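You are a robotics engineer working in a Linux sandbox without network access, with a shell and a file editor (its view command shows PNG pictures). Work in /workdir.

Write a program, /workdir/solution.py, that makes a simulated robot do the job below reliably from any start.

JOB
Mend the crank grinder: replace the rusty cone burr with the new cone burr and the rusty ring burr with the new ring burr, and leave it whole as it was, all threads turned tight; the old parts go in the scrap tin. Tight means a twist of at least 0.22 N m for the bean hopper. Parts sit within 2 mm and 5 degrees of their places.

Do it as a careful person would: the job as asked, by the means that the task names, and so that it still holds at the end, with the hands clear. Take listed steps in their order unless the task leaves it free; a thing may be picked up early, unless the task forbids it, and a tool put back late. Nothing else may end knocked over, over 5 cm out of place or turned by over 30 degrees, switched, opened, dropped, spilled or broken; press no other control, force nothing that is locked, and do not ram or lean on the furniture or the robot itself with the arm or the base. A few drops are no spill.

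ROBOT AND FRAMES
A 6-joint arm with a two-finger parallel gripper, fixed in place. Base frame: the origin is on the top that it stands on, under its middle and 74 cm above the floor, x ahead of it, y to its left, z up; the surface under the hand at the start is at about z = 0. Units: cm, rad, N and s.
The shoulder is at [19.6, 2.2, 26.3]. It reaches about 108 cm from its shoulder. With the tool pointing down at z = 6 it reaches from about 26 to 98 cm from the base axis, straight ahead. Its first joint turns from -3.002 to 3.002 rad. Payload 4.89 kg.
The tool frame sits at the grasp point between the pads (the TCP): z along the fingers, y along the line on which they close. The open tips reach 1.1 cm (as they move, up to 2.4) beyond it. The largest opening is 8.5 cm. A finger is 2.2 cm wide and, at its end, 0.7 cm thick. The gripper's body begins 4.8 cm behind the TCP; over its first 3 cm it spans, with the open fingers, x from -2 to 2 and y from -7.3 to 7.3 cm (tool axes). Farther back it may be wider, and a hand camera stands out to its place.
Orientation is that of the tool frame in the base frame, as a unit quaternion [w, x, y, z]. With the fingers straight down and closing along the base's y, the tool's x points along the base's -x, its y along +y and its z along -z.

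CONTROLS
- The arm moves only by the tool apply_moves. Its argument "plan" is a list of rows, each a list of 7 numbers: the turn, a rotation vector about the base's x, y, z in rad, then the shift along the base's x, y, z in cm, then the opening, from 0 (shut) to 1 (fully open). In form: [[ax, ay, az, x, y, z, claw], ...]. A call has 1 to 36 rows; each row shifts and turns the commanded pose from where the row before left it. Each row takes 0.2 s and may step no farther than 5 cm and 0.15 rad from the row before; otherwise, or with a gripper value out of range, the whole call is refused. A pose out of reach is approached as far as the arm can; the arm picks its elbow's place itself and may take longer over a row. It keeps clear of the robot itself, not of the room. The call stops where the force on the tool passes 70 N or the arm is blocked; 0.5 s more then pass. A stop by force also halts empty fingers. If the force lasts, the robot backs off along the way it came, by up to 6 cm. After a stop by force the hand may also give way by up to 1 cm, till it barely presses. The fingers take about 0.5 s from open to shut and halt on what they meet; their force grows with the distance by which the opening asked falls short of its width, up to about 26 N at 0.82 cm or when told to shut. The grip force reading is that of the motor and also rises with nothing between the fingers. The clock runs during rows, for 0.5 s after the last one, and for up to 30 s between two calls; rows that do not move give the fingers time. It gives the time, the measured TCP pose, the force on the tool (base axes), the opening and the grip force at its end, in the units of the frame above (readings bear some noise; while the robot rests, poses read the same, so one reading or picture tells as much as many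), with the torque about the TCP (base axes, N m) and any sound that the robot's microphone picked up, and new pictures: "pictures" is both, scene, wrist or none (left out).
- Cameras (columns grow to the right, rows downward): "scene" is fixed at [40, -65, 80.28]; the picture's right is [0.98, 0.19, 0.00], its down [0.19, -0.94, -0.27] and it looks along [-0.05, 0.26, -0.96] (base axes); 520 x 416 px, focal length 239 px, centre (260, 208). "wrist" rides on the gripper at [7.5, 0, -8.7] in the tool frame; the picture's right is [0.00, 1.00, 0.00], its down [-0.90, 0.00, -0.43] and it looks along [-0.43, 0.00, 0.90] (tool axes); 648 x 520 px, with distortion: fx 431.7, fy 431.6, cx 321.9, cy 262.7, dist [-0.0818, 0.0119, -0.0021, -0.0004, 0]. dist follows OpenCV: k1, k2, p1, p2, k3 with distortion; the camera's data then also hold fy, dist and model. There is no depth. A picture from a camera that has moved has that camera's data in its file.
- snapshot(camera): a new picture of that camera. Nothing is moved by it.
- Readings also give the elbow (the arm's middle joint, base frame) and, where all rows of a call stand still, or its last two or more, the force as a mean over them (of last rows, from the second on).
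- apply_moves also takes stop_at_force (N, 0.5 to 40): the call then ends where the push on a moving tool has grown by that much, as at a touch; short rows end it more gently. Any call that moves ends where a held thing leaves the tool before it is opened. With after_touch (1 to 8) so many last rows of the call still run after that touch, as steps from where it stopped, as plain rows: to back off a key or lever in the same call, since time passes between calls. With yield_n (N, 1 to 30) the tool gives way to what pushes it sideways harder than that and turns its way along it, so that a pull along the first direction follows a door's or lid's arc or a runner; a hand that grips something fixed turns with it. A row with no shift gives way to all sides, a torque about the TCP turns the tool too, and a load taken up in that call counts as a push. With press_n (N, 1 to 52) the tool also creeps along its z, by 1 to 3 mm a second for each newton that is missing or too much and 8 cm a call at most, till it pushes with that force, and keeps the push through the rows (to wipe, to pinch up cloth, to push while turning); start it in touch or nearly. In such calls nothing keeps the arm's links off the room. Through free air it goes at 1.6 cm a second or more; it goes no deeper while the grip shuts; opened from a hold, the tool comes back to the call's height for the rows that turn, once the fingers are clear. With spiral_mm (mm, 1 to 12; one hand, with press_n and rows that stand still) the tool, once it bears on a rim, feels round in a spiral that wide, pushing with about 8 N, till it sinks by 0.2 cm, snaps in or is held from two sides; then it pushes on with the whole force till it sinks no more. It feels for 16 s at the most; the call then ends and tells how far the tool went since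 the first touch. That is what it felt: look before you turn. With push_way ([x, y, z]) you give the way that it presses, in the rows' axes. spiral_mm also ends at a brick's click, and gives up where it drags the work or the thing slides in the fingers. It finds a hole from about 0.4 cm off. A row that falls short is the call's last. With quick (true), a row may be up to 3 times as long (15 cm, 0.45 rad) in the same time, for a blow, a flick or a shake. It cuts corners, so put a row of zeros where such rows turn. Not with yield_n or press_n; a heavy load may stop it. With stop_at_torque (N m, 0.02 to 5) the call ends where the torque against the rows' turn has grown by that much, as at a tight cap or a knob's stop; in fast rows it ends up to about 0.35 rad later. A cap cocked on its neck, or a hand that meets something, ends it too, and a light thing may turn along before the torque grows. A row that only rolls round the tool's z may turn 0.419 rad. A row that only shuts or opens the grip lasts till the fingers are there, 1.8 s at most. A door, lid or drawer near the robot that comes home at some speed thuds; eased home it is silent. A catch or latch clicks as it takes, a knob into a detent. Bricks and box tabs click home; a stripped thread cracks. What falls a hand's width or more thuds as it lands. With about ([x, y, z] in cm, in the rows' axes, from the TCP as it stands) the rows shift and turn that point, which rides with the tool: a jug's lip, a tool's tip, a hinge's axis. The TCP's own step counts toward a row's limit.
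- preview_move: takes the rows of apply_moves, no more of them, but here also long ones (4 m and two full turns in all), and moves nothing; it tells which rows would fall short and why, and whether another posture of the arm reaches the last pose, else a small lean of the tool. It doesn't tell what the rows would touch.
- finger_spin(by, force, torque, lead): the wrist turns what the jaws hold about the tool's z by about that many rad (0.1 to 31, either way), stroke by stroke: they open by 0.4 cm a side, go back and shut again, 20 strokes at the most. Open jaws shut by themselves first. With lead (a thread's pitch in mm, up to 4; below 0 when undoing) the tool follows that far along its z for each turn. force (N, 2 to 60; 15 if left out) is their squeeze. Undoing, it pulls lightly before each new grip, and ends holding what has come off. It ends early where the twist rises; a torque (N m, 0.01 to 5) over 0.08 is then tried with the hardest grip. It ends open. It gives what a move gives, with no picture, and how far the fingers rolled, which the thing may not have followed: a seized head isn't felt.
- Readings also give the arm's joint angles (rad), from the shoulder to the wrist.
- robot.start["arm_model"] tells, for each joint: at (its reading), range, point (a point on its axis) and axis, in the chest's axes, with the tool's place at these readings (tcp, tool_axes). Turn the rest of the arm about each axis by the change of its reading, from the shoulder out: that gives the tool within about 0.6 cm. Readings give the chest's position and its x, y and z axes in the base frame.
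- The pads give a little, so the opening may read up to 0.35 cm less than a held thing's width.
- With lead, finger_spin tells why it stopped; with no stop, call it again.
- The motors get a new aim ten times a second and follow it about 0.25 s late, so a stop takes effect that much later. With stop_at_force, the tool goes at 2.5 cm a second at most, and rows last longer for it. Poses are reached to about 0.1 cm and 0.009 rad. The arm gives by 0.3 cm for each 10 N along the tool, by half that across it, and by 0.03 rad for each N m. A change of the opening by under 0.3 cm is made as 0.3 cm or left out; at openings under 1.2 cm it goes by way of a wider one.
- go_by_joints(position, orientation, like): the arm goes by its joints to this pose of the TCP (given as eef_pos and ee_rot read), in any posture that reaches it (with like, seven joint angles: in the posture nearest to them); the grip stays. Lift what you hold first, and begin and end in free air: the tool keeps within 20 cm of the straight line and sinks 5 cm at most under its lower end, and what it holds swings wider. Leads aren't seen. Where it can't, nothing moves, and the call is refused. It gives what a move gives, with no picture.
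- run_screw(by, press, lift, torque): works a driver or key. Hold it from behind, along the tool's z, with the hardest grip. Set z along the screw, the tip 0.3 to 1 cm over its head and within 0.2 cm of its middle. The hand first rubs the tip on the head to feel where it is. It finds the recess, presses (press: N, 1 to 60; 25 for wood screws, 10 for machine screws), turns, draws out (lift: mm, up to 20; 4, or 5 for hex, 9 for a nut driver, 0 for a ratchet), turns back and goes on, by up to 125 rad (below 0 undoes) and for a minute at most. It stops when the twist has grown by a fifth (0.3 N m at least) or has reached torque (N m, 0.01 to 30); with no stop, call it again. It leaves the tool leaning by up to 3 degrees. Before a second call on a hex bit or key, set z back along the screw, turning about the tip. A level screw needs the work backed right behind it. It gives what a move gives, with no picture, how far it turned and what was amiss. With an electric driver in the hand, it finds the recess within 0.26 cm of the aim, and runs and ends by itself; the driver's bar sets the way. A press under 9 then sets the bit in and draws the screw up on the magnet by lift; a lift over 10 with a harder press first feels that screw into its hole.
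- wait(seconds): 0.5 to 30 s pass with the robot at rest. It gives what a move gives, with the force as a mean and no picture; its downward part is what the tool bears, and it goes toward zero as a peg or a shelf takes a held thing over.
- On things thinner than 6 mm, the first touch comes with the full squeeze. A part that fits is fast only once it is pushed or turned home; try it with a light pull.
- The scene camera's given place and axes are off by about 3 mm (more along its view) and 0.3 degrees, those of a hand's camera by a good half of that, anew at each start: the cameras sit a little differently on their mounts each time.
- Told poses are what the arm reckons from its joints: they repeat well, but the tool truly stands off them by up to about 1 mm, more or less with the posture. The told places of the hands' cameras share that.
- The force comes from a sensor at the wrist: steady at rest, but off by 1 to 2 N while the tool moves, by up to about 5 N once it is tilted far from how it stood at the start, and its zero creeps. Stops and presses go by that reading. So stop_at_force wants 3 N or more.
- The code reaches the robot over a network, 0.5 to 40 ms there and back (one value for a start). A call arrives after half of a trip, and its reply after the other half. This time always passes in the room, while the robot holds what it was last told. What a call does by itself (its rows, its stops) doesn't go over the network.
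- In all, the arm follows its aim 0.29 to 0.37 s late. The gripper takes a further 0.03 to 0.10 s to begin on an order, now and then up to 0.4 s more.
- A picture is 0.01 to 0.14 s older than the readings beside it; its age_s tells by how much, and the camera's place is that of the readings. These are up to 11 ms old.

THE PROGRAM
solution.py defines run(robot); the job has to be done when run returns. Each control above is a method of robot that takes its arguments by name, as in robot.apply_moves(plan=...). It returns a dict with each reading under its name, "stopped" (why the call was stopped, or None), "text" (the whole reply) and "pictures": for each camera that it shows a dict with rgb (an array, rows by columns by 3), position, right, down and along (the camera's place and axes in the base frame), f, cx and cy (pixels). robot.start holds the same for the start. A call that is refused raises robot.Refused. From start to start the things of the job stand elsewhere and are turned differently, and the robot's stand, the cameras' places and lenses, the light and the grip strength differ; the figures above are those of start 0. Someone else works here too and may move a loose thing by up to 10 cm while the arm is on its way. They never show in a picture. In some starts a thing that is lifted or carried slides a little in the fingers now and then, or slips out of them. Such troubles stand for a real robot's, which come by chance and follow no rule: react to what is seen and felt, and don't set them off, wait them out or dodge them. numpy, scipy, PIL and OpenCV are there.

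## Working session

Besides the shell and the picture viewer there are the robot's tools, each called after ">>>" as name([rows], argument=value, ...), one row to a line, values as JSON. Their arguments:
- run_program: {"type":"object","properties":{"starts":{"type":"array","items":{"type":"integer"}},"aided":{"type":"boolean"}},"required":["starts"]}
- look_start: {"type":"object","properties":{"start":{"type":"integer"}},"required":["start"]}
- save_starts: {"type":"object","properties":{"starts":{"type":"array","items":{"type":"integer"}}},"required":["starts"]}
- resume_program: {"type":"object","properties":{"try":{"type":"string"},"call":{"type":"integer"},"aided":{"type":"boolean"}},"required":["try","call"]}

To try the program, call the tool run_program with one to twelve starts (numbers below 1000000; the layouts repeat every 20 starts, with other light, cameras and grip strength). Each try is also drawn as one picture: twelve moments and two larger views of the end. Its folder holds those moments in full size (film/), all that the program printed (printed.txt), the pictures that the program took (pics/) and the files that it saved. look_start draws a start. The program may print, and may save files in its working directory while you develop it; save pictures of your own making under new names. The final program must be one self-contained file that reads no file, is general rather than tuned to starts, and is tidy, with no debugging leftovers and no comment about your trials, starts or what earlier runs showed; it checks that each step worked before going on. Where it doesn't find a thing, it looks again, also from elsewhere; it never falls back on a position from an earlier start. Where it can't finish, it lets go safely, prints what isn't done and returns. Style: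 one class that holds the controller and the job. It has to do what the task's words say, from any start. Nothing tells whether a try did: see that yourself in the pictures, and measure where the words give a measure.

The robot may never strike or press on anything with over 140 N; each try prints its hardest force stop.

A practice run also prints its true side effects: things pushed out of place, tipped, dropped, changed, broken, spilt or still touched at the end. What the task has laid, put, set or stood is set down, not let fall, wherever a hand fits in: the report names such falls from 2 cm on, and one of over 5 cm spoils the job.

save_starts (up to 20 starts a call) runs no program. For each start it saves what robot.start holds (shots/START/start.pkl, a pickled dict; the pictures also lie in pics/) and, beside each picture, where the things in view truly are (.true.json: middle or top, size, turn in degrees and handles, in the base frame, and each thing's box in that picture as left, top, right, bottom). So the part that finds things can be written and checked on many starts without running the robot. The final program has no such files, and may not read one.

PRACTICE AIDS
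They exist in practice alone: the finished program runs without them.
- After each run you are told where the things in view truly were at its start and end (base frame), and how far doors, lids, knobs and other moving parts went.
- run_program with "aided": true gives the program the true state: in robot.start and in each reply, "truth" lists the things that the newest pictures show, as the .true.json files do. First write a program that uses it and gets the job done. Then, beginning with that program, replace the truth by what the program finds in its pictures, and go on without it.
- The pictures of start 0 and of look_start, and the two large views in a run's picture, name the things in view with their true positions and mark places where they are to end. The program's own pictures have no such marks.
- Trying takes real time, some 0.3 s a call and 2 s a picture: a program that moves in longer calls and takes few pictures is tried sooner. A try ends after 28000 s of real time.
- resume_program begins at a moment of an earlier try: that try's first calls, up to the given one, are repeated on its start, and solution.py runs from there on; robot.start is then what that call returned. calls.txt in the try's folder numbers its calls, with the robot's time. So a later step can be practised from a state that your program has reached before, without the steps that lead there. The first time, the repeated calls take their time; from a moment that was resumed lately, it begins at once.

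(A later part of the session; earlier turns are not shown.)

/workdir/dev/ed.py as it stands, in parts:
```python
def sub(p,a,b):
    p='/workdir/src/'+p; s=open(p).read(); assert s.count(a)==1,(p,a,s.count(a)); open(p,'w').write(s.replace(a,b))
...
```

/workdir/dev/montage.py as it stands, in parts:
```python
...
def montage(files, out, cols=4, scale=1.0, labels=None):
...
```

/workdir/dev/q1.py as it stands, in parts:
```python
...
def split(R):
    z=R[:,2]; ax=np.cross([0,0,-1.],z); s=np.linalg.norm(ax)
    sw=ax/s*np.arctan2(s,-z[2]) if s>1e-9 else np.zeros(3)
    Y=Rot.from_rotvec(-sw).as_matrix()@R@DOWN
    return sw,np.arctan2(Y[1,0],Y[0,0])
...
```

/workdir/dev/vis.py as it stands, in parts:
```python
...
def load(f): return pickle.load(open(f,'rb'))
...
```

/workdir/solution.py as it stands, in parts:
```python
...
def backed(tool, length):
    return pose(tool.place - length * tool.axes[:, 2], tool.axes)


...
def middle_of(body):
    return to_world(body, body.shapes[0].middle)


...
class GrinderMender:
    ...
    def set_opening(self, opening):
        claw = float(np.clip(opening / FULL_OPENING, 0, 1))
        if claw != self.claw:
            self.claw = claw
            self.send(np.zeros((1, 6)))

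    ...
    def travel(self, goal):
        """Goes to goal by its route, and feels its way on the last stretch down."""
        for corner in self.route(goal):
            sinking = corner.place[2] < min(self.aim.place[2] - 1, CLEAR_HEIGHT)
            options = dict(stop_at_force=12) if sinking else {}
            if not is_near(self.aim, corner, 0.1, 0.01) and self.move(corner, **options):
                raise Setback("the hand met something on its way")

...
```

```bash
cd /workdir && cat -n src/e_job.py | sed -n 1,330p
```

```text
     1	    # Handling
     2	
     3	    def standoff(self, part):
     4	        """How far the hand must draw back for its tips to be well clear of the part."""
     5	        return 2 * part.shapes[0].half[2] - part.grip_heights[0] + part.bite + 2.5
     6	
     7	    def skew(self):
     8	        """The angle between the held part's axis and the fingers."""
     9	        return np.arccos(np.clip(-self.grip.axes[2, 2], -1, 1))
    10	
    11	    def holds(self, part):
    12	        """How the fingers can hold the part: across its axis, best from above, or if need be by its two ends.
    13	
    14	        Each hold is a cost, the fingers' closing line and direction, the place of their tips, and the width.
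    15	        """
    16	        axis, shape = part.axes[:, 2], part.shapes[0]
    17	        level = unit(np.cross(UP if abs(axis[2]) < 0.999 else [1, 0, 0], axis))
    18	        seated = self.on_axis(part, 0.5) and tilt_of(part) < 0.1
    19	        for around in np.arange(24) * np.pi / 12:
    20	            across = rot(axis * around) @ level
    21	            for slant in [0] if seated else np.radians(np.arange(-170, 181, 10)):
    22	                along = -rot(across * slant) @ axis
    23	                if along[2] > -np.cos(MOST_LEAN):
    24	                    continue
    25	                best = np.interp(abs(slant), (0, part.lying, np.pi), part.grip_heights)
    26	                heights = (best, best - 0.8, part.grip_heights[2]) if 0.7 < abs(slant) < 2.0 else [best]
    27	                pad = min(1.1 / max(abs(np.sin(slant)), 0.3), part.bite / max(np.cos(slant), 0.01))
    28	                depth = 1.1 * abs(np.cross(across, along)[2]) - part.bite * along[2]
    29	                for height, higher in grid(heights, np.arange(0, max(depth - 0.05, 0.1), 0.3) if slant else [0]):
    30	                    cost = 0.3 * abs(slant) + (0 if part.rusty else 3 * bool(slant) + 8 * abs(slant))
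    31	                    cost += 2 * higher + 4 * abs(height - best)
    32	                    tips = part.place + height * axis + part.bite * along + higher * UP
    33	                    yield cost, across, along, tips, 2 * np.interp(height - pad, *shape.outer.T)
    34	            for way, past in grid((-1, 1), (0.4, 0)) if part is not self.hopper else ():
    35	                yield (12 if part.rusty else 30) - past, way * axis, across, middle_of(part) + past * across, 2 * shape.half[2]
    36	
    37	    def grasps(self, part):
    38	        options = []
    39	        for cost, closing, along, tips, width in self.holds(part):
    40	            tool = pose(tips - finger_tip(width) * along, np.stack([np.cross(closing, along), closing, along], 1))
    41	            cost += (1.0 if part.rusty else 0.5) * lean_of(tool)
    42	            options += [(cost + 1.5 / spare, tool, [min(width + spare, FULL_OPENING), width])
    43	                        for spare in (2.4, 1.1, 0.6)]
    44	        return options
    45	
    46	    def grasp(self, part):
    47	        """Brings the open fingers round the part, after a last look at it, and shuts them on it."""
    48	        standoff = self.standoff(part)
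    49	        goal, opening = self.choose(self.grasps(part), standoff, target=part)
    50	        self.travel(backed(goal, standoff))
    51	        self.set_opening(opening)
    52	        view, before, seen = self.look(), part.place, copy_of(part)
    53	        stayed = self.track([view])
    54	        for body, views in ((seen, [view]), (part, [*part.views, view])):
    55	            self.fit(views, [(body, (0.1, 0.1, 0.1, 1e-3, 1e-3, 1e-4))], self.standing(), reach=3)
    56	        if not stayed or self.rating([view], seen, self.standing())[0] < FAINT:
    57	            raise Setback("something has been moved")
    58	        goal.place += part.place - before
    59	        self.move(backed(goal, standoff - 1))
    60	        if self.move(goal, 0.5, stop_at_force=7):
    61	            raise Setback("the hand met something on its way in")
    62	        self.set_opening(0)
    63	        if not self.grips(part):
    64	            raise Setback("the fingers missed it")
    65	
    66	    def pick_up(self, part):
    67	        """Takes the part, which the fingers centre and square between them, off its thread if it has one.
    68	
    69	        A hopper that has only dropped into its thread binds there, and is first turned in a little.
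    70	        """
    71	        self.grasp(part)
    72	        part.settled = False
    73	        axis = part.axes[:, 2] @ self.tool.axes
    74	        if abs(axis[1]) < 0.7:
    75	            axis, sideways = unit(axis * [1, 0, 1]), np.array([0, 1, 0])
    76	        else:
    77	            axis, sideways = np.sign(axis[1]) * np.array([0, 1, 0]), np.array([1, 0, 0])
    78	        axes = np.stack([np.cross(sideways, axis), sideways, axis], 1)
    79	        middle = to_local(self.tool, middle_of(part)) * [1, 0, 1]
    80	        self.grip = pose(middle - axes @ part.shapes[0].middle, axes)
    81	        if part is self.hopper and self.on_axis(part, 0.5):
    82	            if part.place[2] > part.sits + 0.3:
    83	                self.spin(1.5, torque=TIGHTENING_TORQUE)
    84	            if "come off" not in self.spin(-MOST_SPIN):
    85	                raise Setback("it has not come off its thread")
    86	            self.set_opening(0)
    87	        self.held = part
    88	        self.move(backed(self.aim, self.standoff(part)), 2)
    89	
    90	    def bring_over(self, targets, height):
    91	        """Carries the held part to that height over the best of the targets (cost, pose), and gives that one."""
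    92	        part, standoff = self.held, self.standoff(self.held)
    93	        options = [(cost, compose(target, inverse(self.grip)), [min(self.opening + 1.2, FULL_OPENING), self.opening])
    94	                   for cost, target in targets]
    95	        goal, _ = self.choose(options, standoff)
    96	        target, grip = compose(goal, self.grip), self.grip
    97	        self.travel(raised(goal, height))
    98	        if not self.track([self.look()]):
    99	            raise Setback("something has been moved")
   100	        if not is_near(grip, self.grip, 0.4, 0.07):
   101	            raise Setback(f"the {part.name} has shifted in the fingers")
   102	        return target
   103	
   104	    def lower(self, target, beyond, force=4):
   105	        """Lowers the held part till it touches, at most beyond target; tells how far above target it is then."""
   106	        goal = compose(target, inverse(self.grip))
   107	        above = self.aim.place[2] - goal.place[2]
   108	        touched = False
   109	        if above > 1.5:
   110	            self.move(raised(goal, above - 0.3))
   111	            touched = self.move(raised(goal, 0.7), 0.5, stop_at_force=force + 1)
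   112	        if not touched:
   113	            self.move(raised(goal, -beyond), 0.2, stop_at_force=force)
   114	        return self.held.place[2] - target.place[2]
   115	
   116	    def let_go(self, part):
   117	        self.held, part.known = None, True
   118	        self.set_opening(self.opening + 1.2)
   119	        self.move(backed(self.aim, self.standoff(part)), 2)
   120	
   121	    def crampedness(self, point):
   122	        """How little room the wrist has at this point, for the arm's reach and for the things round it."""
   123	        room = min(distance(body, point) for body in self.standing())
   124	        return abs(np.linalg.norm(point[:2]) - MIDDLE_RADIUS) / 5 + 0.6 * max(10 - room, 0)
   125	
   126	    def set_down(self, spots, liked, neighbours, room_wanted):
   127	        """Sets the held part on a spot near liked with room round it.
   128	
   129	        It is stood up if the hand can, and else laid so that the hand can take it again from beyond its top.
   130	        """
   131	        part = self.held
   132	        room = np.min([distance(body, spots + UP) for body in neighbours], 0)
   133	        costs = 0.6 * np.maximum(room_wanted - room, 0) + np.linalg.norm(spots - liked, axis=1) / room_wanted ** 1.5
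   134	        targets = []
   135	        for k in [k for k in np.argsort(costs) if room[k] > part.shapes[0].half[0] + 0.4][:12]:
   136	            for tilt, yaw in grid((0, part.lying, -part.lying, np.pi), np.arange(16) * np.pi / 8):
   137	                axes = rot(UP * yaw) @ rot([0, tilt, 0])
   138	                penalty = 5 * abs(tilt) + self.crampedness(spots[k] + 14 * (axes[:, 2] + UP)) if tilt else 0
   139	                target = pose(spots[k] - lowest_point(part, axes), axes)
   140	                targets += [(costs[k] + penalty + 10 * lift, raised(target, lift)) for lift in (0.1, 0.6)]
   141	        if self.lower(self.bring_over(targets, self.standoff(part)), 2.0) > 0.7:
   142	            raise Setback("something is in the way")
   143	        self.let_go(part)
   144	
   145	    def in_tin(self, point):
   146	        x, y, z = to_local(self.tin, point)
   147	        return abs(x) < TIN_FLOOR.half[0] and abs(y) < TIN_FLOOR.half[1] and z < 5
   148	
   149	    def park(self):
   150	        spots = to_world(self.board, grid(np.arange(-20, 21, 2), np.arange(-11.5, 14, 2), [BOARD_TOP]))
   151	        self.set_down(spots[[not self.in_tin(spot) for spot in spots]], self.held.place, self.standing(), 11)
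   152	
   153	    def scrap(self):
   154	        part = self.held
   155	        spots = to_world(self.tin, grid(np.arange(-2, 3), np.arange(-4, 5), [0.4]))
   156	        liked = to_world(self.tin, (0, -3 if part is self.old_ring else 3, 0))
   157	        self.set_down(spots, liked, self.standing(self.tin), 4)
   158	        part.settled = True
   159	
   160	    def bring_to_axis(self):
   161	        """Lowers the held part onto the burr axis, with room left for the wrist to turn it.
   162	
   163	        If it lands on a rim, the hand feels round for the way in.
   164	        """
   165	        part = self.held
   166	        seat = raised(self.grinder, part.sits)
   167	        targets = [pose(seat.place, rot(UP * yaw)) for yaw in np.arange(24) * np.pi / 12]
   168	        targets = [(0, target) for target in targets if 0.6 < abs(roll_of(compose(target, inverse(self.grip)))) < 2.3]
   169	        target = self.bring_over(targets, HOVER_HEIGHT - part.sits)
   170	        rim = pose(self.grinder.place + UP * part.meets, target.axes)
   171	        if self.lower(rim, part.meets - part.sits + 0.4, 5) > -0.15:
   172	            self.send(np.zeros((2, 6)), press_n=8, spiral_mm=4)
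   173	        if part.place[2] > part.meets + 0.4:
   174	            raise Setback("it does not go in")
   175	
   176	    def turn(self, part, angle, step, **options):
   177	        """Turns the gripped part about its own place; tells whether it met a stop."""
   178	        angles = np.linspace(0, angle, int(abs(angle) / step) + 2)
   179	        return self.follow([pose(part.place + rot(UP * a) @ (self.aim.place - part.place), rot(UP * a) @ self.aim.axes)
   180	                            for a in angles], **options)
   181	
   182	    def seat(self):
   183	        """Turns the held burr under a light push till its key catches, and seats it in the middle of its play."""
   184	        part = self.held
   185	        self.bring_to_axis()
   186	        way = np.sign(roll_of(self.aim))
   187	        most = part.key_period + 2 * part.key_play + 0.1
   188	        if not self.turn(part, way * most, 0.045, press_n=4, stop_at_torque=part.key_torque):
   189	            raise Setback("its key does not catch")
   190	        self.turn(part, -way * (part.key_play + 0.01), 0.04)
   191	        self.move(raised(self.aim, min(part.sits - part.place[2], 0) - 0.5), 0.2, stop_at_force=5)
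   192	        if part.place[2] > part.sits + 0.8:
   193	            raise Setback("it does not go home")
   194	        self.let_go(part)
   195	        part.settled = True
   196	
   197	    def screw_on(self):
   198	        hopper = self.held
   199	        self.bring_to_axis()
   200	        self.held, hopper.known = None, True
   201	        if self.skew() > 0.02 or abs(self.grip.place[0]) > 0.1:
   202	            self.set_opening(FULL_OPENING - 1)
   203	            upright = rot(swing(self.aim.axes[:, 2], -UP)) @ self.aim.axes
   204	            self.move(pose([*hopper.place[:2], self.aim.place[2]], upright))
   205	        hopper.settled = "torque asked" in self.spin(MOST_SPIN, torque=TIGHTENING_TORQUE)
   206	        put(hopper, raised(self.grinder, hopper.sits))
   207	        self.let_go(hopper)
   208	
   209	    def tighten(self):
   210	        """Screws the hopper on, then takes it afresh and turns it further; tells whether it is tight."""
   211	        if not self.advance(self.hopper, self.fit_in, self.is_installed):
   212	            return False
   213	        self.grasp(self.hopper)
   214	        tight = self.turn(self.hopper, -0.17, 0.005, stop_at_torque=TIGHTENING_TORQUE)
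   215	        if not tight:
   216	            self.spin(MOST_SPIN, torque=TIGHTENING_TORQUE)
   217	        self.let_go(self.hopper)
   218	        return tight
   219	
   220	    def fit_in(self):
   221	        """Installs the held part; one that is held askew is first stood up, to be taken again from above."""
   222	        if self.skew() > 0.1:
   223	            self.park()
   224	        elif self.held is self.hopper:
   225	            self.screw_on()
   226	        else:
   227	            self.seat()
   228	
   229	    # The job
   230	
   231	    def is_parked(self, part):
   232	        return (tilt_of(part) < 0.1 and part.place[2] < BOARD_TOP + 0.3
   233	                and all(distance(body, middle_of(part)) > 5 for body in self.standing(part)))
   234	
   235	    def is_scrapped(self, part):
   236	        """Whether the part lies in the tin; one that fell in is set down anew, if the hand can take it."""
   237	        points = to_local(self.tin, to_world(part, skin(part.shapes[0], 1.2)))
   238	        inside = (abs(points[:, :2]) < TIN_FLOOR.half[:2] + 0.2).all() and points[:, 2].min() < 1.0
   239	        return inside and (part.settled or self.setbacks > ATTEMPTS / 2)
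   240	
   241	    def is_installed(self, part):
   242	        return (part.settled and self.on_axis(part, 0.2) and tilt_of(part) < 0.06
   243	                and abs(part.place[2] - part.sits) < 0.3)
   244	
   245	    def back_off(self):
   246	        """Frees the hand after a setback, and takes it up and out to where the arm has room to move."""
   247	        if not self.held and self.opening > 0.8:
   248	            self.set_opening(max(self.opening + 1.5 * (self.claw == 0), self.claw * FULL_OPENING))
   249	        wrist = backed(self.aim, WRIST_LENGTH).place * [1, 1, 0]
   250	        outward = pose(self.aim.place + unit(wrist) * (FREE_RADIUS - np.linalg.norm(wrist)), self.aim.axes)
   251	        way = path(self.aim, outward, 2, 0.3)
   252	        if np.linalg.norm(wrist) < FREE_RADIUS - 1 and self.gaps(way, self.opening, self.obstacles(), True).min() > 2:
   253	            self.move(outward, stop_at_force=12)
   254	        if self.aim.place[2] < CLEAR_HEIGHT:
   255	            self.move(backed(self.aim, 5), 2)
   256	
   257	    def advance(self, part, deliver, is_done):
   258	        """Tells whether the part is seen to be where it belongs; if it is not, takes it and delivers it."""
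   259	        self.find_fixtures()
   260	        if not self.held:
   261	            self.locate(part)
   262	            if is_done(part):
   263	                return True
   264	            self.pick_up(part)
   265	        deliver()
   266	        return False
   267	
   268	    def carry_out(self, task, action, *details):
   269	        """Repeats the action, backing off after any setback, till it tells that the task is done."""
   270	        self.setbacks, troubled = 0, False
   271	        for _ in range(ATTEMPTS):
   272	            try:
   273	                if troubled:
   274	                    self.back_off()
   275	                troubled = False
   276	                if action(*details):
   277	                    return
   278	            except Setback as reason:
   279	                print(f"Trying again to {task}: {reason}.")
   280	                self.setbacks, troubled = self.setbacks + 1, True
   281	        raise RuntimeError("too many setbacks")
   282	
   283	    def withdraw(self):
   284	        """Sets down whatever is still held and takes the open hand away."""
   285	        for _ in range(3):
   286	            try:
   287	                self.back_off()
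   288	                if self.held:
   289	                    self.park()
   290	                self.set_opening(FULL_OPENING)
   291	                self.move(raised(self.aim, max(32 - self.aim.place[2], 0)))
   292	                return
   293	            except (Setback, self.robot.Refused):
   294	                self.setbacks += 1
   295	        print("The hand could not be taken clear.")
   296	
   297	    def mend(self):
   298	        scrapping, fitting = (self.scrap, self.is_scrapped), (self.fit_in, self.is_installed)
   299	        steps = [("find the grinder and its parts", self.survey),
   300	                 ("take the hopper off", self.advance, self.hopper, self.park, self.is_parked),
   301	                 ("put the rusty ring burr in the tin", self.advance, self.old_ring, *scrapping),
   302	                 ("put the rusty cone burr in the tin", self.advance, self.old_cone, *scrapping),
   303	                 ("fit the new cone burr", self.advance, self.new_cone, *fitting),
   304	                 ("fit the new ring burr", self.advance, self.new_ring, *fitting),
   305	                 ("screw the hopper on tight", self.tighten),
   306	                 ("check that the rusty ring burr is still in the tin", self.advance, self.old_ring, *scrapping),
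   307	                 ("check that the rusty cone burr is still in the tin", self.advance, self.old_cone, *scrapping)]
   308	        try:
   309	            while steps:
   310	                self.carry_out(*steps[0])
   311	                steps.pop(0)
   312	            print("The grinder is mended.")
   313	        except (RuntimeError, self.robot.Refused) as reason:
   314	            print(f"Stopped: {reason}. Not done: {'; '.join(step[0] for step in steps)}.")
   315	        self.withdraw()
   316	
   317	
   318	def run(robot):
   319	    GrinderMender(robot).mend()
```

```bash
cd /workdir && cat dev/ed.py && ./py - <<'E'
from ed import *
sub('e_job.py', """        self.travel(backed(goal, standoff))
        self.set_opening(opening)
""", """        self.set_opening(opening)
        self.travel(backed(goal, standoff))
""")
sub('e_job.py', """                yield (12 if part.rusty else 30) - past, way * axis, across, middle_of(part) + past * across, 2 * shape.half[2]
""", """                cost = (12 if part.rusty else 30) - past
                yield cost, way * axis, across, middle_of(part) + past * across, 2 * shape.half[2]
""")
E
./build.sh final && awk 'length>120' solution.py; python3 -m pyflakes solution.py 2>/dev/null; tail -5 solution.py; cat dev/devtail.py; cat dev/events.sh
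```

```text
def sub(p,a,b):
    p='/workdir/src/'+p; s=open(p).read(); assert s.count(a)==1,(p,a,s.count(a)); open(p,'w').write(s.replace(a,b))
def between(p,a,b,new):
    p='/workdir/src/'+p; s=open(p).read(); i=s.index(a); j=s.index(b,i) if b else len(s); open(p,'w').write(s[:i]+new+s[j:])
1290 /tmp/final.py
        self.withdraw()


def run(robot):
    GrinderMender(robot).mend()


# ---- development only
import time as _time, pickle as _pickle, traceback as _tb
np.set_printoptions(precision=2, suppress=True, linewidth=200)
_lines = []
_print = print
def print(*a, **k): _lines.append(' '.join(map(str, a)))
def _cmp(m, b):
    name = {'grinder': 'crank grinder', 'board': 'grinder repair board'}.get(b.name, b.name)
    t = m.robot.true.get(name)
    if not t: return '(no truth)'
    c = np.array(t['centre'])
    mine = to_world(b, [0, 1.5, 8.25]) if b.name == 'grinder' else to_world(b, [0, 0, 1.1]) if b.name == 'scrap tin' else middle_of(b)
    return 'err %s tilt %.0f/%s yaw %s' % (mine - c, np.degrees(tilt_of(b)), t.get('tilt'), t.get('yaw'))
def _trace(name, after):
    f = getattr(GrinderMender, name)
    def g(self, *a, **k):
        old = self.robot.tag; self.robot.tag = name + ':' + (a[0].name if a and hasattr(a[0], 'name') else self.held.name if self.held else '')
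        tag = self.robot.tag; t0 = _time.process_time(); held = self.held
        try: out = f(self, *a, **k)
        finally: self.robot.tag = old
        txt = after(self, a, out, held)
        if txt is not None: print('  [%d t%.0f c%.1f] %s %s' % (len(self.robot.log) - 1, max(r.get('time', 0) for r in self.robot.log[-70:]), _time.process_time() - t0, tag.replace(' burr', ''), txt))
        return out
    setattr(GrinderMender, name, g)
def _G(m, b): return to_local(m.board, middle_of(b)).round(1)
_trace('seek_board', lambda m, a, o, h: '%.2f %s' % (o[0], o[1] and o[1].place))
_trace('survey', lambda m, a, o, h: 'mount %s %s | ' % (m.mount[:3], np.degrees(m.mount[3:])) + ' | '.join(b.name + ' ' + _cmp(m, b) for b in (m.grinder, m.tin, m.hopper, m.new_cone, m.new_ring)))
_trace('search', lambda m, a, o, h: '%d tilts reach %.0f: %.2f at G%s %s' % (len(a[4]), a[3], o[0], _G(m, o[1]), _cmp(m, o[1])))
_trace('inspect', lambda m, a, o, h: '%s %.2f G%s z %.2f %s' % (o, m.rating(a[0].views, a[0], m.standing(a[0]))[0], _G(m, a[0]), a[0].place[2], _cmp(m, a[0])) + (' | grinder ' + _cmp(m, m.grinder) + ' off %s' % to_local(m.grinder, a[0].place)[:2] if m.on_axis(a[0], 1) else ''))
_trace('shift', lambda m, a, o, h: _cmp(m, a[0]))
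_trace('track', lambda m, a, o, h: None if o else 'MOVED grinder %s %s tin %s %s' % (m.grinder.known, _cmp(m, m.grinder), m.tin.known, _cmp(m, m.tin)))
_trace('measure_grip', lambda m, a, o, h: '%.2f grip %s skew %.1f %s' % (m.rating([a[0]], h)[0], m.grip.place, np.degrees(m.skew()), _cmp(m, h)))
_trace('pick_up', lambda m, a, o, h: 'w %.2f grip %s skew %.1f lean %.0f roll %.1f' % (m.opening, m.grip.place, np.degrees(m.skew()), 180 - np.degrees(tilt_of(m.tool)), roll_of(m.tool)))
_trace('lower', lambda m, a, o, h: 'above %.2f z %.2f %s' % (o, h.place[2], _cmp(m, h)))
_trace('bring_to_axis', lambda m, a, o, h: None if 'spiral_mm' not in m.robot.log[-1]['kw'] else 'SPIRAL z %.2f %s %s' % (h.place[2], _cmp(m, h), m.robot.log[-1]['text'].split('\n')[0][:300]))
_trace('turn', lambda m, a, o, h: '%.2f %s row %s roll %.3f z %.2f Tz %s %s' % (a[1], o, m.robot.log[-1]['text'].split('row ')[-1][:3] if o else '-', roll_of(m.tool), a[0].place[2], m.robot.log[-1]['ft_torque'][2], _cmp(m, a[0])))
_trace('spin', lambda m, a, o, h: '%s %s' % (o, [r.get('fingers rolled') for r in m.robot.log[-3:] if r['call'] == 'finger_spin']))
def _verdict(m):
    T = m.robot.true
    if 'crank grinder' not in T: return ''
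    g = T['crank grinder']; R = rot(UP * np.radians(g['yaw'])); axis = np.array(g['centre']) - R @ [0, 1.5, 0]
    out = []; ok = True
    for n, z, per in (('new cone burr', 15.3, 60), ('new ring burr', 15.1, 180), ('bean hopper', 17.8, 0)):
        t = T[n]; d = np.linalg.norm(np.array(t['centre']) - [*axis[:2], z]); y = (t['yaw'] - g['yaw'] + per / 2) % per - per / 2 if per else (t['yaw'] - g['yaw'])% 360
        ok &= d < 0.25 and (not per or abs(y) <= 4) and (t.get('tilt') or 0) < 5; out.append('%.1f/%d' % (d, y))
    for n in ('rusty cone burr', 'rusty ring burr'):
        d = (np.array(T[n]['centre']) - T['scrap tin']['centre']) @ rot(UP * np.radians(T['scrap tin']['yaw'])); ok &= abs(d[0]) < 5 and abs(d[1]) < 7 and d[2] < 1.6
    return ('OK ' if ok else 'BAD ') + ' '.join(out)
def run(robot):
    t0 = _time.time(); r = Logged(robot); m = r.m = GrinderMender(r)
    try:
        _prepare(m)
        m.mend()
    except Exception: _lines.append(_tb.format_exc()); _print(_tb.format_exc()[-600:])
    finally:
        r.save(); print(_verdict(m), 'real %.0f cpu %.0f' % (_time.time() - t0, _time.process_time())); open('trace.txt', 'w').write('\n'.join(_lines) + '\n')
        _print(_lines[-2][:90], _lines[-1], '| setbacks', sum(l.startswith('Trying') for l in _lines))
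def _prepare(m): pass
#!/bin/bash
# events.sh 017 : unusual lines of the traces
for d in runs/$1_start*; do echo "== $d"; grep -v "survey\|seek_board" $d/trace.txt | tail -n +5 | awk '/Trying|SPIRAL|MOVED|Stopped|False 0|search|shift|spin: the/ {print; next} /inspect/ {if (seen[$4 $5]++ >= 3) print}' | cut -c1-${2:-190}; done
```

>>> run_program(starts=[100,101,102,103,104,105,106,107,108,109])

```text
start 100: the program ran to its end; ended at 700 s after 316 calls; force stops 0; side effects: none; picture: runs/045_start100/film.png
truly, at the start (base frame, cm): new cone burr middle [46.0, -25.3, 2.8], turned 102.0 degrees; new ring burr middle [38.3, -0.6, 2.6], turned -154.0 degrees; bean hopper middle [53.4, -18.7, 17.8], turned -45.0 degrees; rusty cone burr middle [53.4, -18.7, 15.3], turned -45.0 degrees; rusty ring burr middle [53.4, -18.7, 15.1], turned -45.0 degrees; scrap tin top [63.6, -33.2, 1.5], turned -45.0 degrees; crank grinder middle [54.4, -17.7, 8.3], turned -45.0 degrees; grinder crank middle [62.5, -19.7, 8.1], turned to 0.0 degrees (shut 0.0, open 360.0)
truly, at the end (base frame, cm): bean hopper middle [53.1, -18.7, 17.7], turned 7.0 degrees; rusty cone burr middle [67.2, -31.1, 3.2], turned -7.0 degrees; rusty ring burr middle [62.2, -34.6, 3.0], turned -52.0 degrees; scrap tin top [63.6, -33.2, 1.5], turned -45.0 degrees; grinder crank middle [62.2, -19.9, 8.1], turned to 0.0 degrees (shut 0.0, open 360.0); scrap tin middle [63.6, -33.2, 2.2], turned -45.0 degrees; crank grinder middle [54.2, -17.6, 8.3], turned -47.0 degrees; grinder repair board middle [54.1, -18.0, 0.6], turned -45.0 degrees; grinder leaflet middle [98.9, -22.5, 13.3], turned -44.0 degrees
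truly, parts that move: grinder crank turns from 0 (shut) to 360 (open) degrees: 0 at the start, 0 to 0 on the way, 0 at the end
Trying again to fit the new cone burr: the new cone burr has shifted in the fingers.
The grinder is mended.

start 101: the program ran to its end; ended at 610 s after 257 calls; force stops 0; side effects: none; picture: runs/045_start101/film.png
truly, at the start (base frame, cm): new cone burr middle [71.6, -17.4, 2.8], turned 154.0 degrees; new ring burr middle [85.4, -29.4, 1.6], turned -4.0 degrees; bean hopper middle [59.0, -24.5, 17.8], turned -180.0 degrees; rusty ring burr middle [59.0, -24.5, 15.1], turned -180.0 degrees; scrap tin top [41.5, -21.5, 1.5], turned -180.0 degrees
truly, at the end (base frame, cm): bean hopper middle [58.7, -24.3, 17.8], turned -155.0 degrees; rusty cone burr middle [41.5, -24.5, 3.2], turned 174.0 degrees; rusty ring burr middle [41.5, -18.5, 3.0], turned 129.0 degrees; scrap tin top [41.5, -21.5, 1.5], turned 180.0 degrees; grinder crank middle [51.8, -30.4, 8.1], turned to 0.0 degrees (shut 0.0, open 360.0); scrap tin middle [41.5, -21.5, 2.2], turned 180.0 degrees; crank grinder middle [58.8, -25.8, 8.3], turned -178.0 degrees; grinder repair board middle [59.0, -25.5, 0.6], turned 180.0 degrees; grinder leaflet middle [26.1, -53.8, 13.3], turned -180.0 degrees
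truly, parts that move: grinder crank turns from 0 (shut) to 360 (open) degrees: 0 at the start, 0 to 0 on the way, 0 at the end
The grinder is mended.

start 102: the program ran to its end; ended at 599 s after 271 calls; force stops 0; side effects: none; picture: runs/045_start102/film.png
truly, at the start (base frame, cm): new cone burr middle [24.4, -43.3, 2.8], turned 45.0 degrees; new ring burr middle [40.7, -39.9, 2.6], turned 111.0 degrees; bean hopper middle [29.5, -56.0, 17.8], turned -90.0 degrees; rusty cone burr middle [29.5, -56.0, 15.3], turned -90.0 degrees; rusty ring burr middle [29.5, -56.0, 15.1], turned -90.0 degrees; scrap tin top [26.5, -73.5, 1.5], turned -90.0 degrees; crank grinder middle [31.0, -56.0, 8.3], turned -90.0 degrees
truly, at the end (base frame, cm): new cone burr middle [29.4, -55.9, 15.3], turned 32.0 degrees; bean hopper middle [29.4, -55.9, 17.7], turned -49.0 degrees; rusty cone burr middle [30.5, -74.5, 3.2], turned -67.0 degrees; rusty ring burr middle [24.5, -73.4, 3.0], turned -98.0 degrees; scrap tin top [26.5, -73.5, 1.5], turned -90.0 degrees; grinder crank middle [35.2, -63.1, 8.1], turned to 0.0 degrees (shut 0.0, open 360.0); scrap tin middle [26.5, -73.5, 2.2], turned -90.0 degrees; crank grinder middle [30.9, -55.9, 8.3], turned -91.0 degrees; grinder repair board middle [30.5, -56.0, 0.6], turned -90.0 degrees; grinder leaflet middle [58.5, -89.0, 13.3], turned -90.0 degrees
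truly, parts that move: grinder crank turns from 0 (shut) to 360 (open) degrees: 0 at the start, 0 to 0 on the way, 0 at the end
Trying again to fit the new ring burr: something has been moved.
The grinder is mended.

start 103: the program ran to its end; ended at 682 s after 316 calls; force stops 0; side effects: none; picture: runs/045_start103/film.png
truly, at the start (base frame, cm): new cone burr middle [35.5, -33.7, 2.8], turned 176.0 degrees; new ring burr middle [18.7, -39.7, 2.6], turned -26.0 degrees; bean hopper middle [29.5, -56.0, 17.8], turned -90.0 degrees; rusty cone burr middle [29.5, -56.0, 15.3], turned -90.0 degrees; rusty ring burr middle [29.5, -56.0, 15.1], turned -90.0 degrees; scrap tin top [26.5, -73.5, 1.5], turned -90.0 degrees
truly, at the end (base frame, cm): new cone burr middle [29.4, -55.9, 15.3], turned 87.0 degrees; new ring burr middle [29.4, -56.0, 15.1], turned 88.0 degrees; bean hopper middle [29.4, -55.9, 17.7], turned -50.0 degrees; rusty cone burr middle [30.5, -74.6, 3.2], turned -68.0 degrees; rusty ring burr middle [24.5, -73.5, 3.0], turned -98.0 degrees; scrap tin top [26.5, -73.5, 1.5], turned -90.0 degrees; grinder crank middle [35.2, -63.1, 8.1], turned to -0.0 degrees (shut 0.0, open 360.0); scrap tin middle [26.5, -73.5, 2.2], turned -90.0 degrees; crank grinder middle [30.9, -55.9, 8.3], turned -90.0 degrees; grinder repair board middle [30.5, -56.0, 0.6], turned -90.0 degrees; grinder leaflet middle [58.4, -91.7, 13.3], turned -89.0 degrees
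truly, parts that move: grinder crank turns from 0 (shut) to 360 (open) degrees: 0 at the start, 0 to 0 on the way, -0 at the end
Trying again to fit the new cone burr: it slipped out of the fingers.
The grinder is mended.

start 104: the program ran to its end; ended at 586 s after 254 calls; force stops 0; side effects: none; picture: runs/045_start104/film.png
truly, at the start (base frame, cm): new cone burr middle [48.5, -23.1, 2.8], turned -85.0 degrees; new ring burr middle [56.9, -2.7, 2.6], turned 167.0 degrees; bean hopper middle [60.5, -18.7, 17.8], turned -45.0 degrees; scrap tin top [70.7, -33.2, 1.5], turned -45.0 degrees
truly, at the end (base frame, cm): bean hopper middle [60.3, -18.7, 17.8], turned 31.0 degrees; rusty cone burr middle [74.2, -31.1, 3.2], turned -23.0 degrees; rusty ring burr middle [69.3, -34.6, 3.0], turned -68.0 degrees; scrap tin top [70.7, -33.2, 1.5], turned -45.0 degrees; grinder crank middle [69.4, -19.8, 8.1], turned to 0.0 degrees (shut 0.0, open 360.0); scrap tin middle [70.7, -33.2, 2.2], turned -45.0 degrees; crank grinder middle [61.3, -17.7, 8.3], turned -46.0 degrees; grinder repair board middle [61.2, -18.0, 0.6], turned -45.0 degrees; grinder leaflet middle [103.2, -20.0, 13.3], turned -46.0 degrees
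truly, parts that move: grinder crank turns from 0 (shut) to 360 (open) degrees: 0 at the start, 0 to 0 on the way, 0 at the end
The grinder is mended.

start 105: the program ran to its end; ended at 574 s after 256 calls; force stops 0; side effects: none; picture: runs/045_start105/film.png
truly, at the start (base frame, cm): new cone burr middle [19.5, -29.6, 2.8], turned -136.0 degrees; new ring burr middle [17.4, -38.6, 2.6], turned 102.0 degrees; bean hopper middle [29.5, -51.0, 17.8], turned -90.0 degrees; rusty ring burr middle [29.5, -51.0, 15.1], turned -90.0 degrees; scrap tin top [26.5, -68.5, 1.5], turned -90.0 degrees
truly, at the end (base frame, cm): bean hopper middle [29.4, -50.9, 17.8], turned -14.0 degrees; rusty cone burr middle [30.5, -69.5, 3.2], turned -68.0 degrees; rusty ring burr middle [24.5, -68.5, 3.0], turned -113.0 degrees; scrap tin top [26.5, -68.5, 1.5], turned -90.0 degrees; grinder crank middle [35.2, -58.1, 8.1], turned to 0.0 degrees (shut 0.0, open 360.0); scrap tin middle [26.5, -68.5, 2.2], turned -90.0 degrees; crank grinder middle [30.9, -51.0, 8.3], turned -90.0 degrees; grinder repair board middle [30.5, -51.0, 0.6], turned -90.0 degrees; grinder leaflet middle [59.0, -83.6, 13.3], turned -90.0 degrees
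truly, parts that move: grinder crank turns from 0 (shut) to 360 (open) degrees: 0 at the start, 0 to 0 on the way, 0 at the end
The grinder is mended.

start 106: the program ran to its end; ended at 677 s after 314 calls; force stops 0; side effects: none; picture: runs/045_start106/film.png
truly, at the start (base frame, cm): new cone burr middle [42.9, -48.2, 2.8], turned 64.0 degrees; new ring burr middle [36.2, -44.7, 2.6], turned 70.0 degrees; bean hopper middle [29.5, -56.0, 17.8], turned -90.0 degrees; rusty ring burr middle [29.5, -56.0, 15.1], turned -90.0 degrees; scrap tin top [26.5, -73.5, 1.5], turned -90.0 degrees
truly, at the end (base frame, cm): bean hopper middle [29.4, -55.9, 17.8], turned -4.0 degrees; rusty cone burr middle [30.5, -74.5, 3.2], turned -67.0 degrees; rusty ring burr middle [24.5, -73.5, 3.0], turned -113.0 degrees; scrap tin top [26.5, -73.5, 1.5], turned -90.0 degrees; grinder crank middle [35.2, -63.1, 8.1], turned to 0.0 degrees (shut 0.0, open 360.0); crank grinder middle [30.9, -55.9, 8.3], turned -90.0 degrees; scrap tin middle [26.5, -73.5, 2.2], turned -90.0 degrees; grinder repair board middle [30.5, -56.0, 0.6], turned -90.0 degrees; grinder leaflet middle [58.5, -86.2, 13.3], turned -89.0 degrees
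truly, parts that move: grinder crank turns from 0 (shut) to 360 (open) degrees: 0 at the start, 0 to 0 on the way, 0 at the end
Trying again to screw the hopper on tight: it slipped out of the fingers.
The grinder is mended.

start 107: the program ran to its end; ended at 668 s after 285 calls; force stops 0; side effects: none; picture: runs/045_start107/film.png
truly, at the start (base frame, cm): new cone burr middle [49.0, -65.8, 2.8], turned 95.0 degrees; new ring burr middle [34.0, -53.1, 2.6], turned 49.0 degrees; bean hopper middle [24.4, -59.0, 17.8], turned 135.0 degrees; rusty cone burr middle [24.4, -59.0, 15.3], turned 135.0 degrees; rusty ring burr middle [24.4, -59.0, 15.1], turned 135.0 degrees; scrap tin top [14.2, -44.5, 1.5], turned 135.0 degrees; grinder crank middle [15.3, -58.1, 8.1], turned to 0.0 degrees (shut 0.0, open 360.0); grinder leaflet middle [-18.4, -58.2, 13.3], turned 136.0 degrees; vacuum pump knob middle [-24.0, -90.5, 33.7], slid to -0.0 (shut 0.0, open 3.0); crank grinder middle [23.3, -60.1, 8.3], turned 135.0 degrees; vacuum jar lid middle [-24.2, -90.2, 27.1], turned to 0.0 degrees (shut 0.0, open 100.0); vacuum storage jar middle [-23.6, -90.9, 21.1], turned -135.0 degrees; scrap tin middle [14.2, -44.5, 2.2], turned 135.0 degrees
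truly, at the end (base frame, cm): new cone burr middle [24.4, -58.8, 15.3], turned 74.0 degrees; new ring burr middle [24.3, -58.8, 15.1], turned 135.0 degrees; bean hopper middle [24.4, -58.8, 17.8], turned -21.0 degrees; rusty cone burr middle [12.0, -46.6, 3.2], turned 122.0 degrees; rusty ring burr middle [16.2, -42.4, 3.0], turned 99.0 degrees; scrap tin top [14.1, -44.5, 1.5], turned 135.0 degrees; grinder crank middle [15.2, -58.2, 8.1], turned to 0.0 degrees (shut 0.0, open 360.0); scrap tin middle [14.1, -44.5, 2.2], turned 135.0 degrees; crank grinder middle [23.3, -59.9, 8.3], turned 137.0 degrees; grinder repair board middle [23.7, -59.7, 0.6], turned 135.0 degrees; grinder leaflet middle [-18.4, -58.2, 13.3], turned 136.0 degrees
truly, parts that move: grinder crank turns from 0 (shut) to 360 (open) degrees: 0 at the start, 0 to 0 on the way, 0 at the end; vacuum pump knob slides from 0 (shut) to 30 (open) mm: -0 at the start, -0 to -0 on the way, -0 at the end; vacuum jar lid turns from 0 (shut) to 100 (open) degrees: 0 at the start, 0 to 0 on the way, 0 at the end
Trying again to fit the new cone burr: it slipped out of the fingers.
The grinder is mended.

start 108: the program ran to its end; ended at 594 s after 258 calls; force stops 0; side effects: none; picture: runs/045_start108/film.png
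truly, at the start (base frame, cm): new cone burr middle [28.6, -42.0, 2.8], turned 161.0 degrees; new ring burr middle [12.6, -37.3, 2.6], turned 157.0 degrees; bean hopper middle [19.5, -56.0, 17.8], turned -90.0 degrees; rusty cone burr middle [19.5, -56.0, 15.3], turned -90.0 degrees; rusty ring burr middle [19.5, -56.0, 15.1], turned -90.0 degrees; scrap tin top [16.5, -73.5, 1.5], turned -90.0 degrees
truly, at the end (base frame, cm): bean hopper middle [19.4, -55.9, 17.8], turned -61.0 degrees; rusty cone burr middle [20.5, -74.5, 3.2], turned -53.0 degrees; rusty ring burr middle [14.5, -73.5, 3.0], turned -97.0 degrees; scrap tin top [16.5, -73.5, 1.5], turned -90.0 degrees; grinder crank middle [25.1, -63.1, 8.1], turned to 0.0 degrees (shut 0.0, open 360.0); scrap tin middle [16.5, -73.5, 2.2], turned -90.0 degrees; crank grinder middle [20.9, -55.9, 8.3], turned -91.0 degrees; grinder repair board middle [20.5, -56.0, 0.6], turned -90.0 degrees; grinder leaflet middle [48.8, -88.0, 13.3], turned -92.0 degrees
truly, parts that move: grinder crank turns from 0 (shut) to 360 (open) degrees: 0 at the start, 0 to 0 on the way, 0 at the end
The grinder is mended.

start 109: the program ran to its end; ended at 888 s after 442 calls; force stops 0; side effects: none; picture: runs/045_start109/film.png
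truly, at the start (base frame, cm): new cone burr middle [28.9, -47.2, 2.8], turned -97.0 degrees; new ring burr middle [35.7, -33.7, 2.6], turned -143.0 degrees; bean hopper middle [29.5, -56.0, 17.8], turned -90.0 degrees; rusty cone burr middle [29.5, -56.0, 15.3], turned -90.0 degrees; rusty ring burr middle [29.5, -56.0, 15.1], turned -90.0 degrees; scrap tin top [26.5, -73.5, 1.5], turned -90.0 degrees
truly, at the end (base frame, cm): new cone burr middle [29.4, -55.9, 15.3], turned -89.0 degrees; new ring burr middle [29.4, -55.9, 15.1], turned -93.0 degrees; bean hopper middle [29.4, -55.9, 17.7], turned -107.0 degrees; rusty cone burr middle [30.6, -72.5, 3.2], turned -98.0 degrees; rusty ring burr middle [24.5, -73.5, 3.0], turned -98.0 degrees; scrap tin top [26.5, -73.5, 1.5], turned -90.0 degrees; grinder crank middle [35.2, -63.1, 8.1], turned to 0.0 degrees (shut 0.0, open 360.0); crank grinder middle [30.9, -56.0, 8.3], turned -90.0 degrees; scrap tin middle [26.5, -73.5, 2.2], turned -90.0 degrees; grinder repair board middle [30.5, -56.0, 0.6], turned -90.0 degrees; grinder leaflet middle [59.0, -89.4, 13.3], turned -91.0 degrees
truly, parts that move: grinder crank turns from 0 (shut) to 360 (open) degrees: 0 at the start, 0 to 0 on the way, 0 at the end
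Trying again to take the hopper off: it slipped out of the fingers.
Trying again to take the hopper off: it slipped out of the fingers.
Trying again to put the rusty cone burr in the tin: it slipped out of the fingers.
Trying again to put the rusty cone burr in the tin: stopped in row 1: the held thing left the tool; the commanded pose is now the measured one.
Trying again to fit the new ring burr: it slipped out of the fingers.
Trying again to fit the new ring burr: the arm fell short.
The grinder is mended.
```

```bash
cd /workdir && cp solution.py /workdir/dev/final_045.py && cp -r src src_045 && ls runs/045_start100 runs/045_start100/film && ls runs/045_start100/pics | wc -l && tail -25 runs/045_start100/calls.txt | cut -c1-220
```

```text
runs/045_start100:
calls.txt
film
film.png
pics
printed.txt
solution.py

runs/045_start100/film:
00_0s.png
01_17s.png
02_48s.png
03_67s.png
04_181s.png
05_218s.png
06_274s.png
07_322s.png
08_384s.png
09_452s.png
10_622s.png
11_700s.png
118
292 662.0 s apply_moves
293 662.9 s apply_moves
294 663.9 s apply_moves
295 667.0 s apply_moves
296 668.8 s apply_moves
297 671.8 s apply_moves
298 672.9 s apply_moves
299 674.4 s apply_moves
300 675.5 s apply_moves
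301 675.6 s preview_move
302 677.6 s apply_moves
303 682.1 s apply_moves
304 683.0 s apply_moves
305 683.1 s preview_move
306 686.9 s apply_moves
307 687.8 s apply_moves
308 688.0 s preview_move
309 688.9 s apply_moves
310 691.4 s apply_moves
311 692.3 s apply_moves
312 692.5 s preview_move
313 696.2 s apply_moves
314 697.1 s apply_moves
315 698.5 s apply_moves
316 699.8 s apply_moves
```

View /workdir/runs/045_start109/film.png

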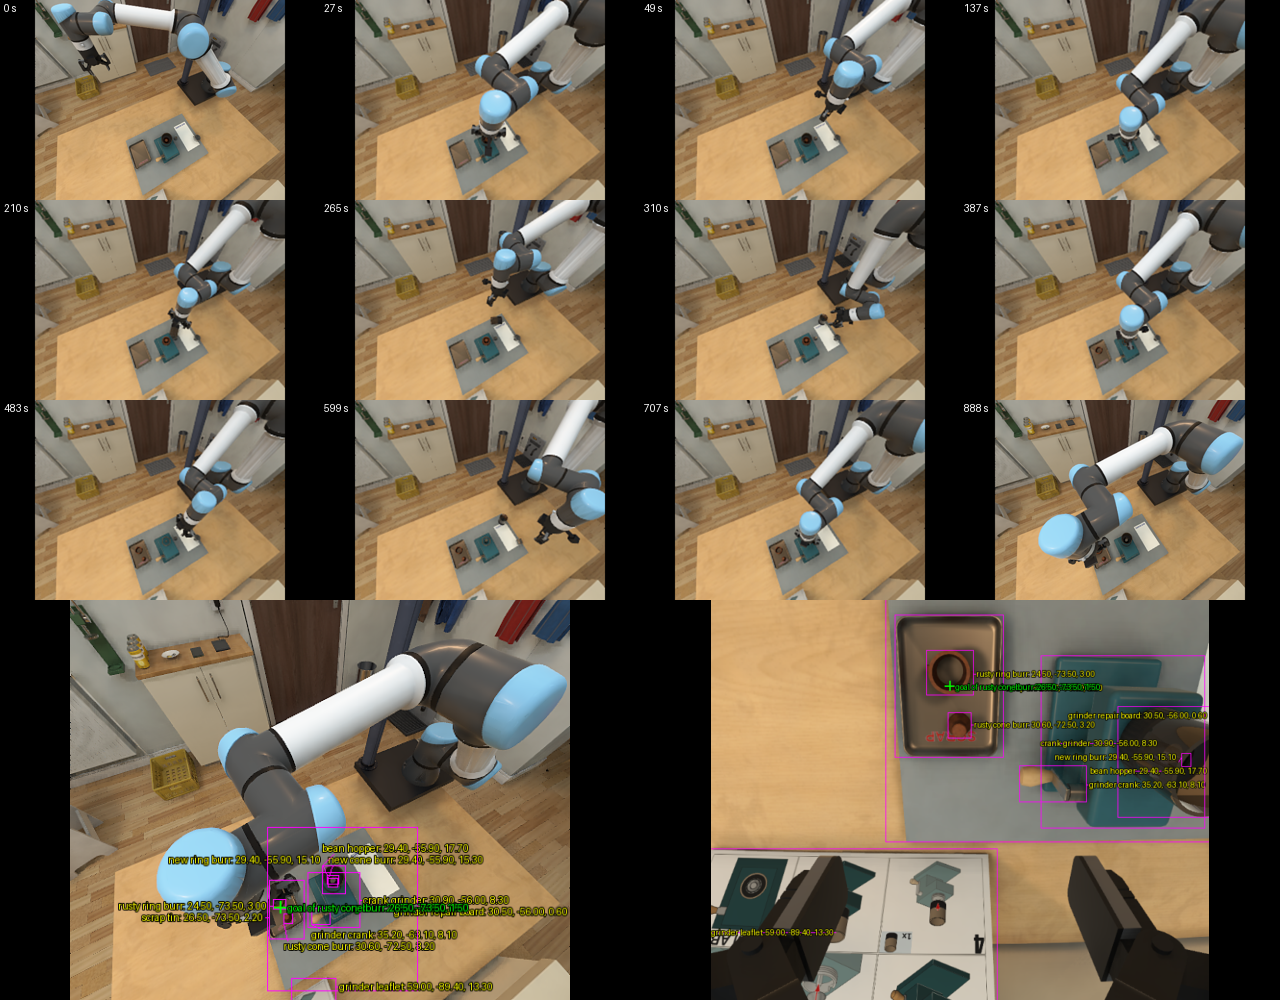

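```bash
cd /workdir && ls runs/045_start100/pics | tail -24 && cat runs/045_start100/pics/$(ls runs/045_start100/pics | grep json | tail -1) | head -c 900; echo; grep -n -v "apply_moves\|preview" runs/045_start100/calls.txt; cat montage.py; cat py
```

```text
285_wrist.json
285_wrist.png
289_wrist.json
289_wrist.png
292_wrist.json
292_wrist.png
298_wrist.json
298_wrist.png
306_wrist.json
306_wrist.png
318_wrist.json
318_wrist.png
322_wrist.json
322_wrist.png
327_wrist.json
327_wrist.png
338_wrist.json
338_wrist.png
341_wrist.json
341_wrist.png
346_wrist.json
346_wrist.png
349_wrist.json
349_wrist.png
{"position": [61.5, -37.02, 25.89], "right": [-0.707, 0.7072, 0.0028], "down": [0.6391, 0.6372, 0.4307], "along": [0.3029, 0.3062, -0.9025], "f": 431.7, "cx": 321.9, "cy": 262.7, "fy": 431.6, "dist": [-0.0818, 0.0119, -0.0021, -0.0004, 0], "model": "radial", "age_s": 0.107}
36:36 136.4 s finger_spin
37:37 168.7 s finger_spin
278:278 622.1 s finger_spin
279:279 645.8 s finger_spin
import sys, cv2, numpy as np
def montage(files, out, cols=4, scale=1.0, labels=None):
    ims=[cv2.imread(f) if isinstance(f,str) else f for f in files]
    ims=[cv2.resize(i,None,fx=scale,fy=scale,interpolation=cv2.INTER_CUBIC if scale>1 else cv2.INTER_AREA) for i in ims]
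    h=max(i.shape[0] for i in ims); w=max(i.shape[1] for i in ims)
    rows=(len(ims)+cols-1)//cols
    M=np.zeros((rows*h,cols*w,3),np.uint8)
    for k,i in enumerate(ims):
        i=i.copy()
        cv2.putText(i,str(labels[k] if labels else k),(4,18),0,0.6,(0,255,255),2)
        M[k//cols*h:k//cols*h+i.shape[0],k%cols*w:k%cols*w+i.shape[1]]=i
    cv2.imwrite(out,M)
#!/bin/bash
PYTHONPATH=/workdir/dev:/workdir:$PYTHONPATH exec python3 "$@"
```

```bash
cd /workdir && cat > dev/endcheck.py <<'E'
"""endcheck.py RUN start:x,y ... : crops of the burr axis before the hopper goes on and after."""
import sys, json, glob, cv2, numpy as np
from montage import montage
run = sys.argv[1]; tiles = []; labels = []
for arg in sys.argv[2:]:
    s, xy = arg.split(':'); P = np.array([*map(float, xy.split(',')), 16.0])
    d = f'runs/{run}_start{s}'; shots = []
    for f in sorted(glob.glob(d + '/pics/*_wrist.json')):
        c = json.load(open(f)); v = P - c['position']; q = np.array([v @ c['right'], v @ c['down'], v @ c['along']])
        u = np.array([c['cx'], c['cy']]) + c['f'] * q[:2] / max(q[2], .1)
        shots.append((f[:-4] + 'png', u, np.linalg.norm(v), q[2]))
    near = [k for k, (f, u, r, z) in enumerate(shots) if 18 < r < 34 and abs(u[0] - 322) < 90 and 120 < u[1] < 330]
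    pairs = [k for k in near if k + 1 in near]
    for k in pairs[-3:][::-1][:2][::-1] if len(pairs) < 2 else (pairs[-2], pairs[-1]):
        f, u, r, z = shots[k]; im = cv2.imread(f); h = int(4.6 * 431 / z)
        im = cv2.copyMakeBorder(im, 200, 200, 200, 200, 0); x, y = (u + 200).astype(int)
        crop = cv2.resize(im[y - h:y + h, x - h:x + h], (240, 240), interpolation=cv2.INTER_CUBIC)
        tiles.append(np.uint8(255 * (crop / 255.) ** 0.7)); labels.append(f'{s}/{f.split("/")[-1][:3]}')
montage(tiles, f'view/end_{run}.png', cols=6, labels=labels)
E
./py dev/endcheck.py 045 100:53.1,-18.7 101:58.7,-24.3 102:29.4,-55.9 103:29.4,-55.9 104:60.3,-18.7 105:29.4,-50.9 106:29.4,-55.9 107:24.4,-58.8 108:19.4,-55.9 109:29.4,-55.9
```

```text
(no output)
```

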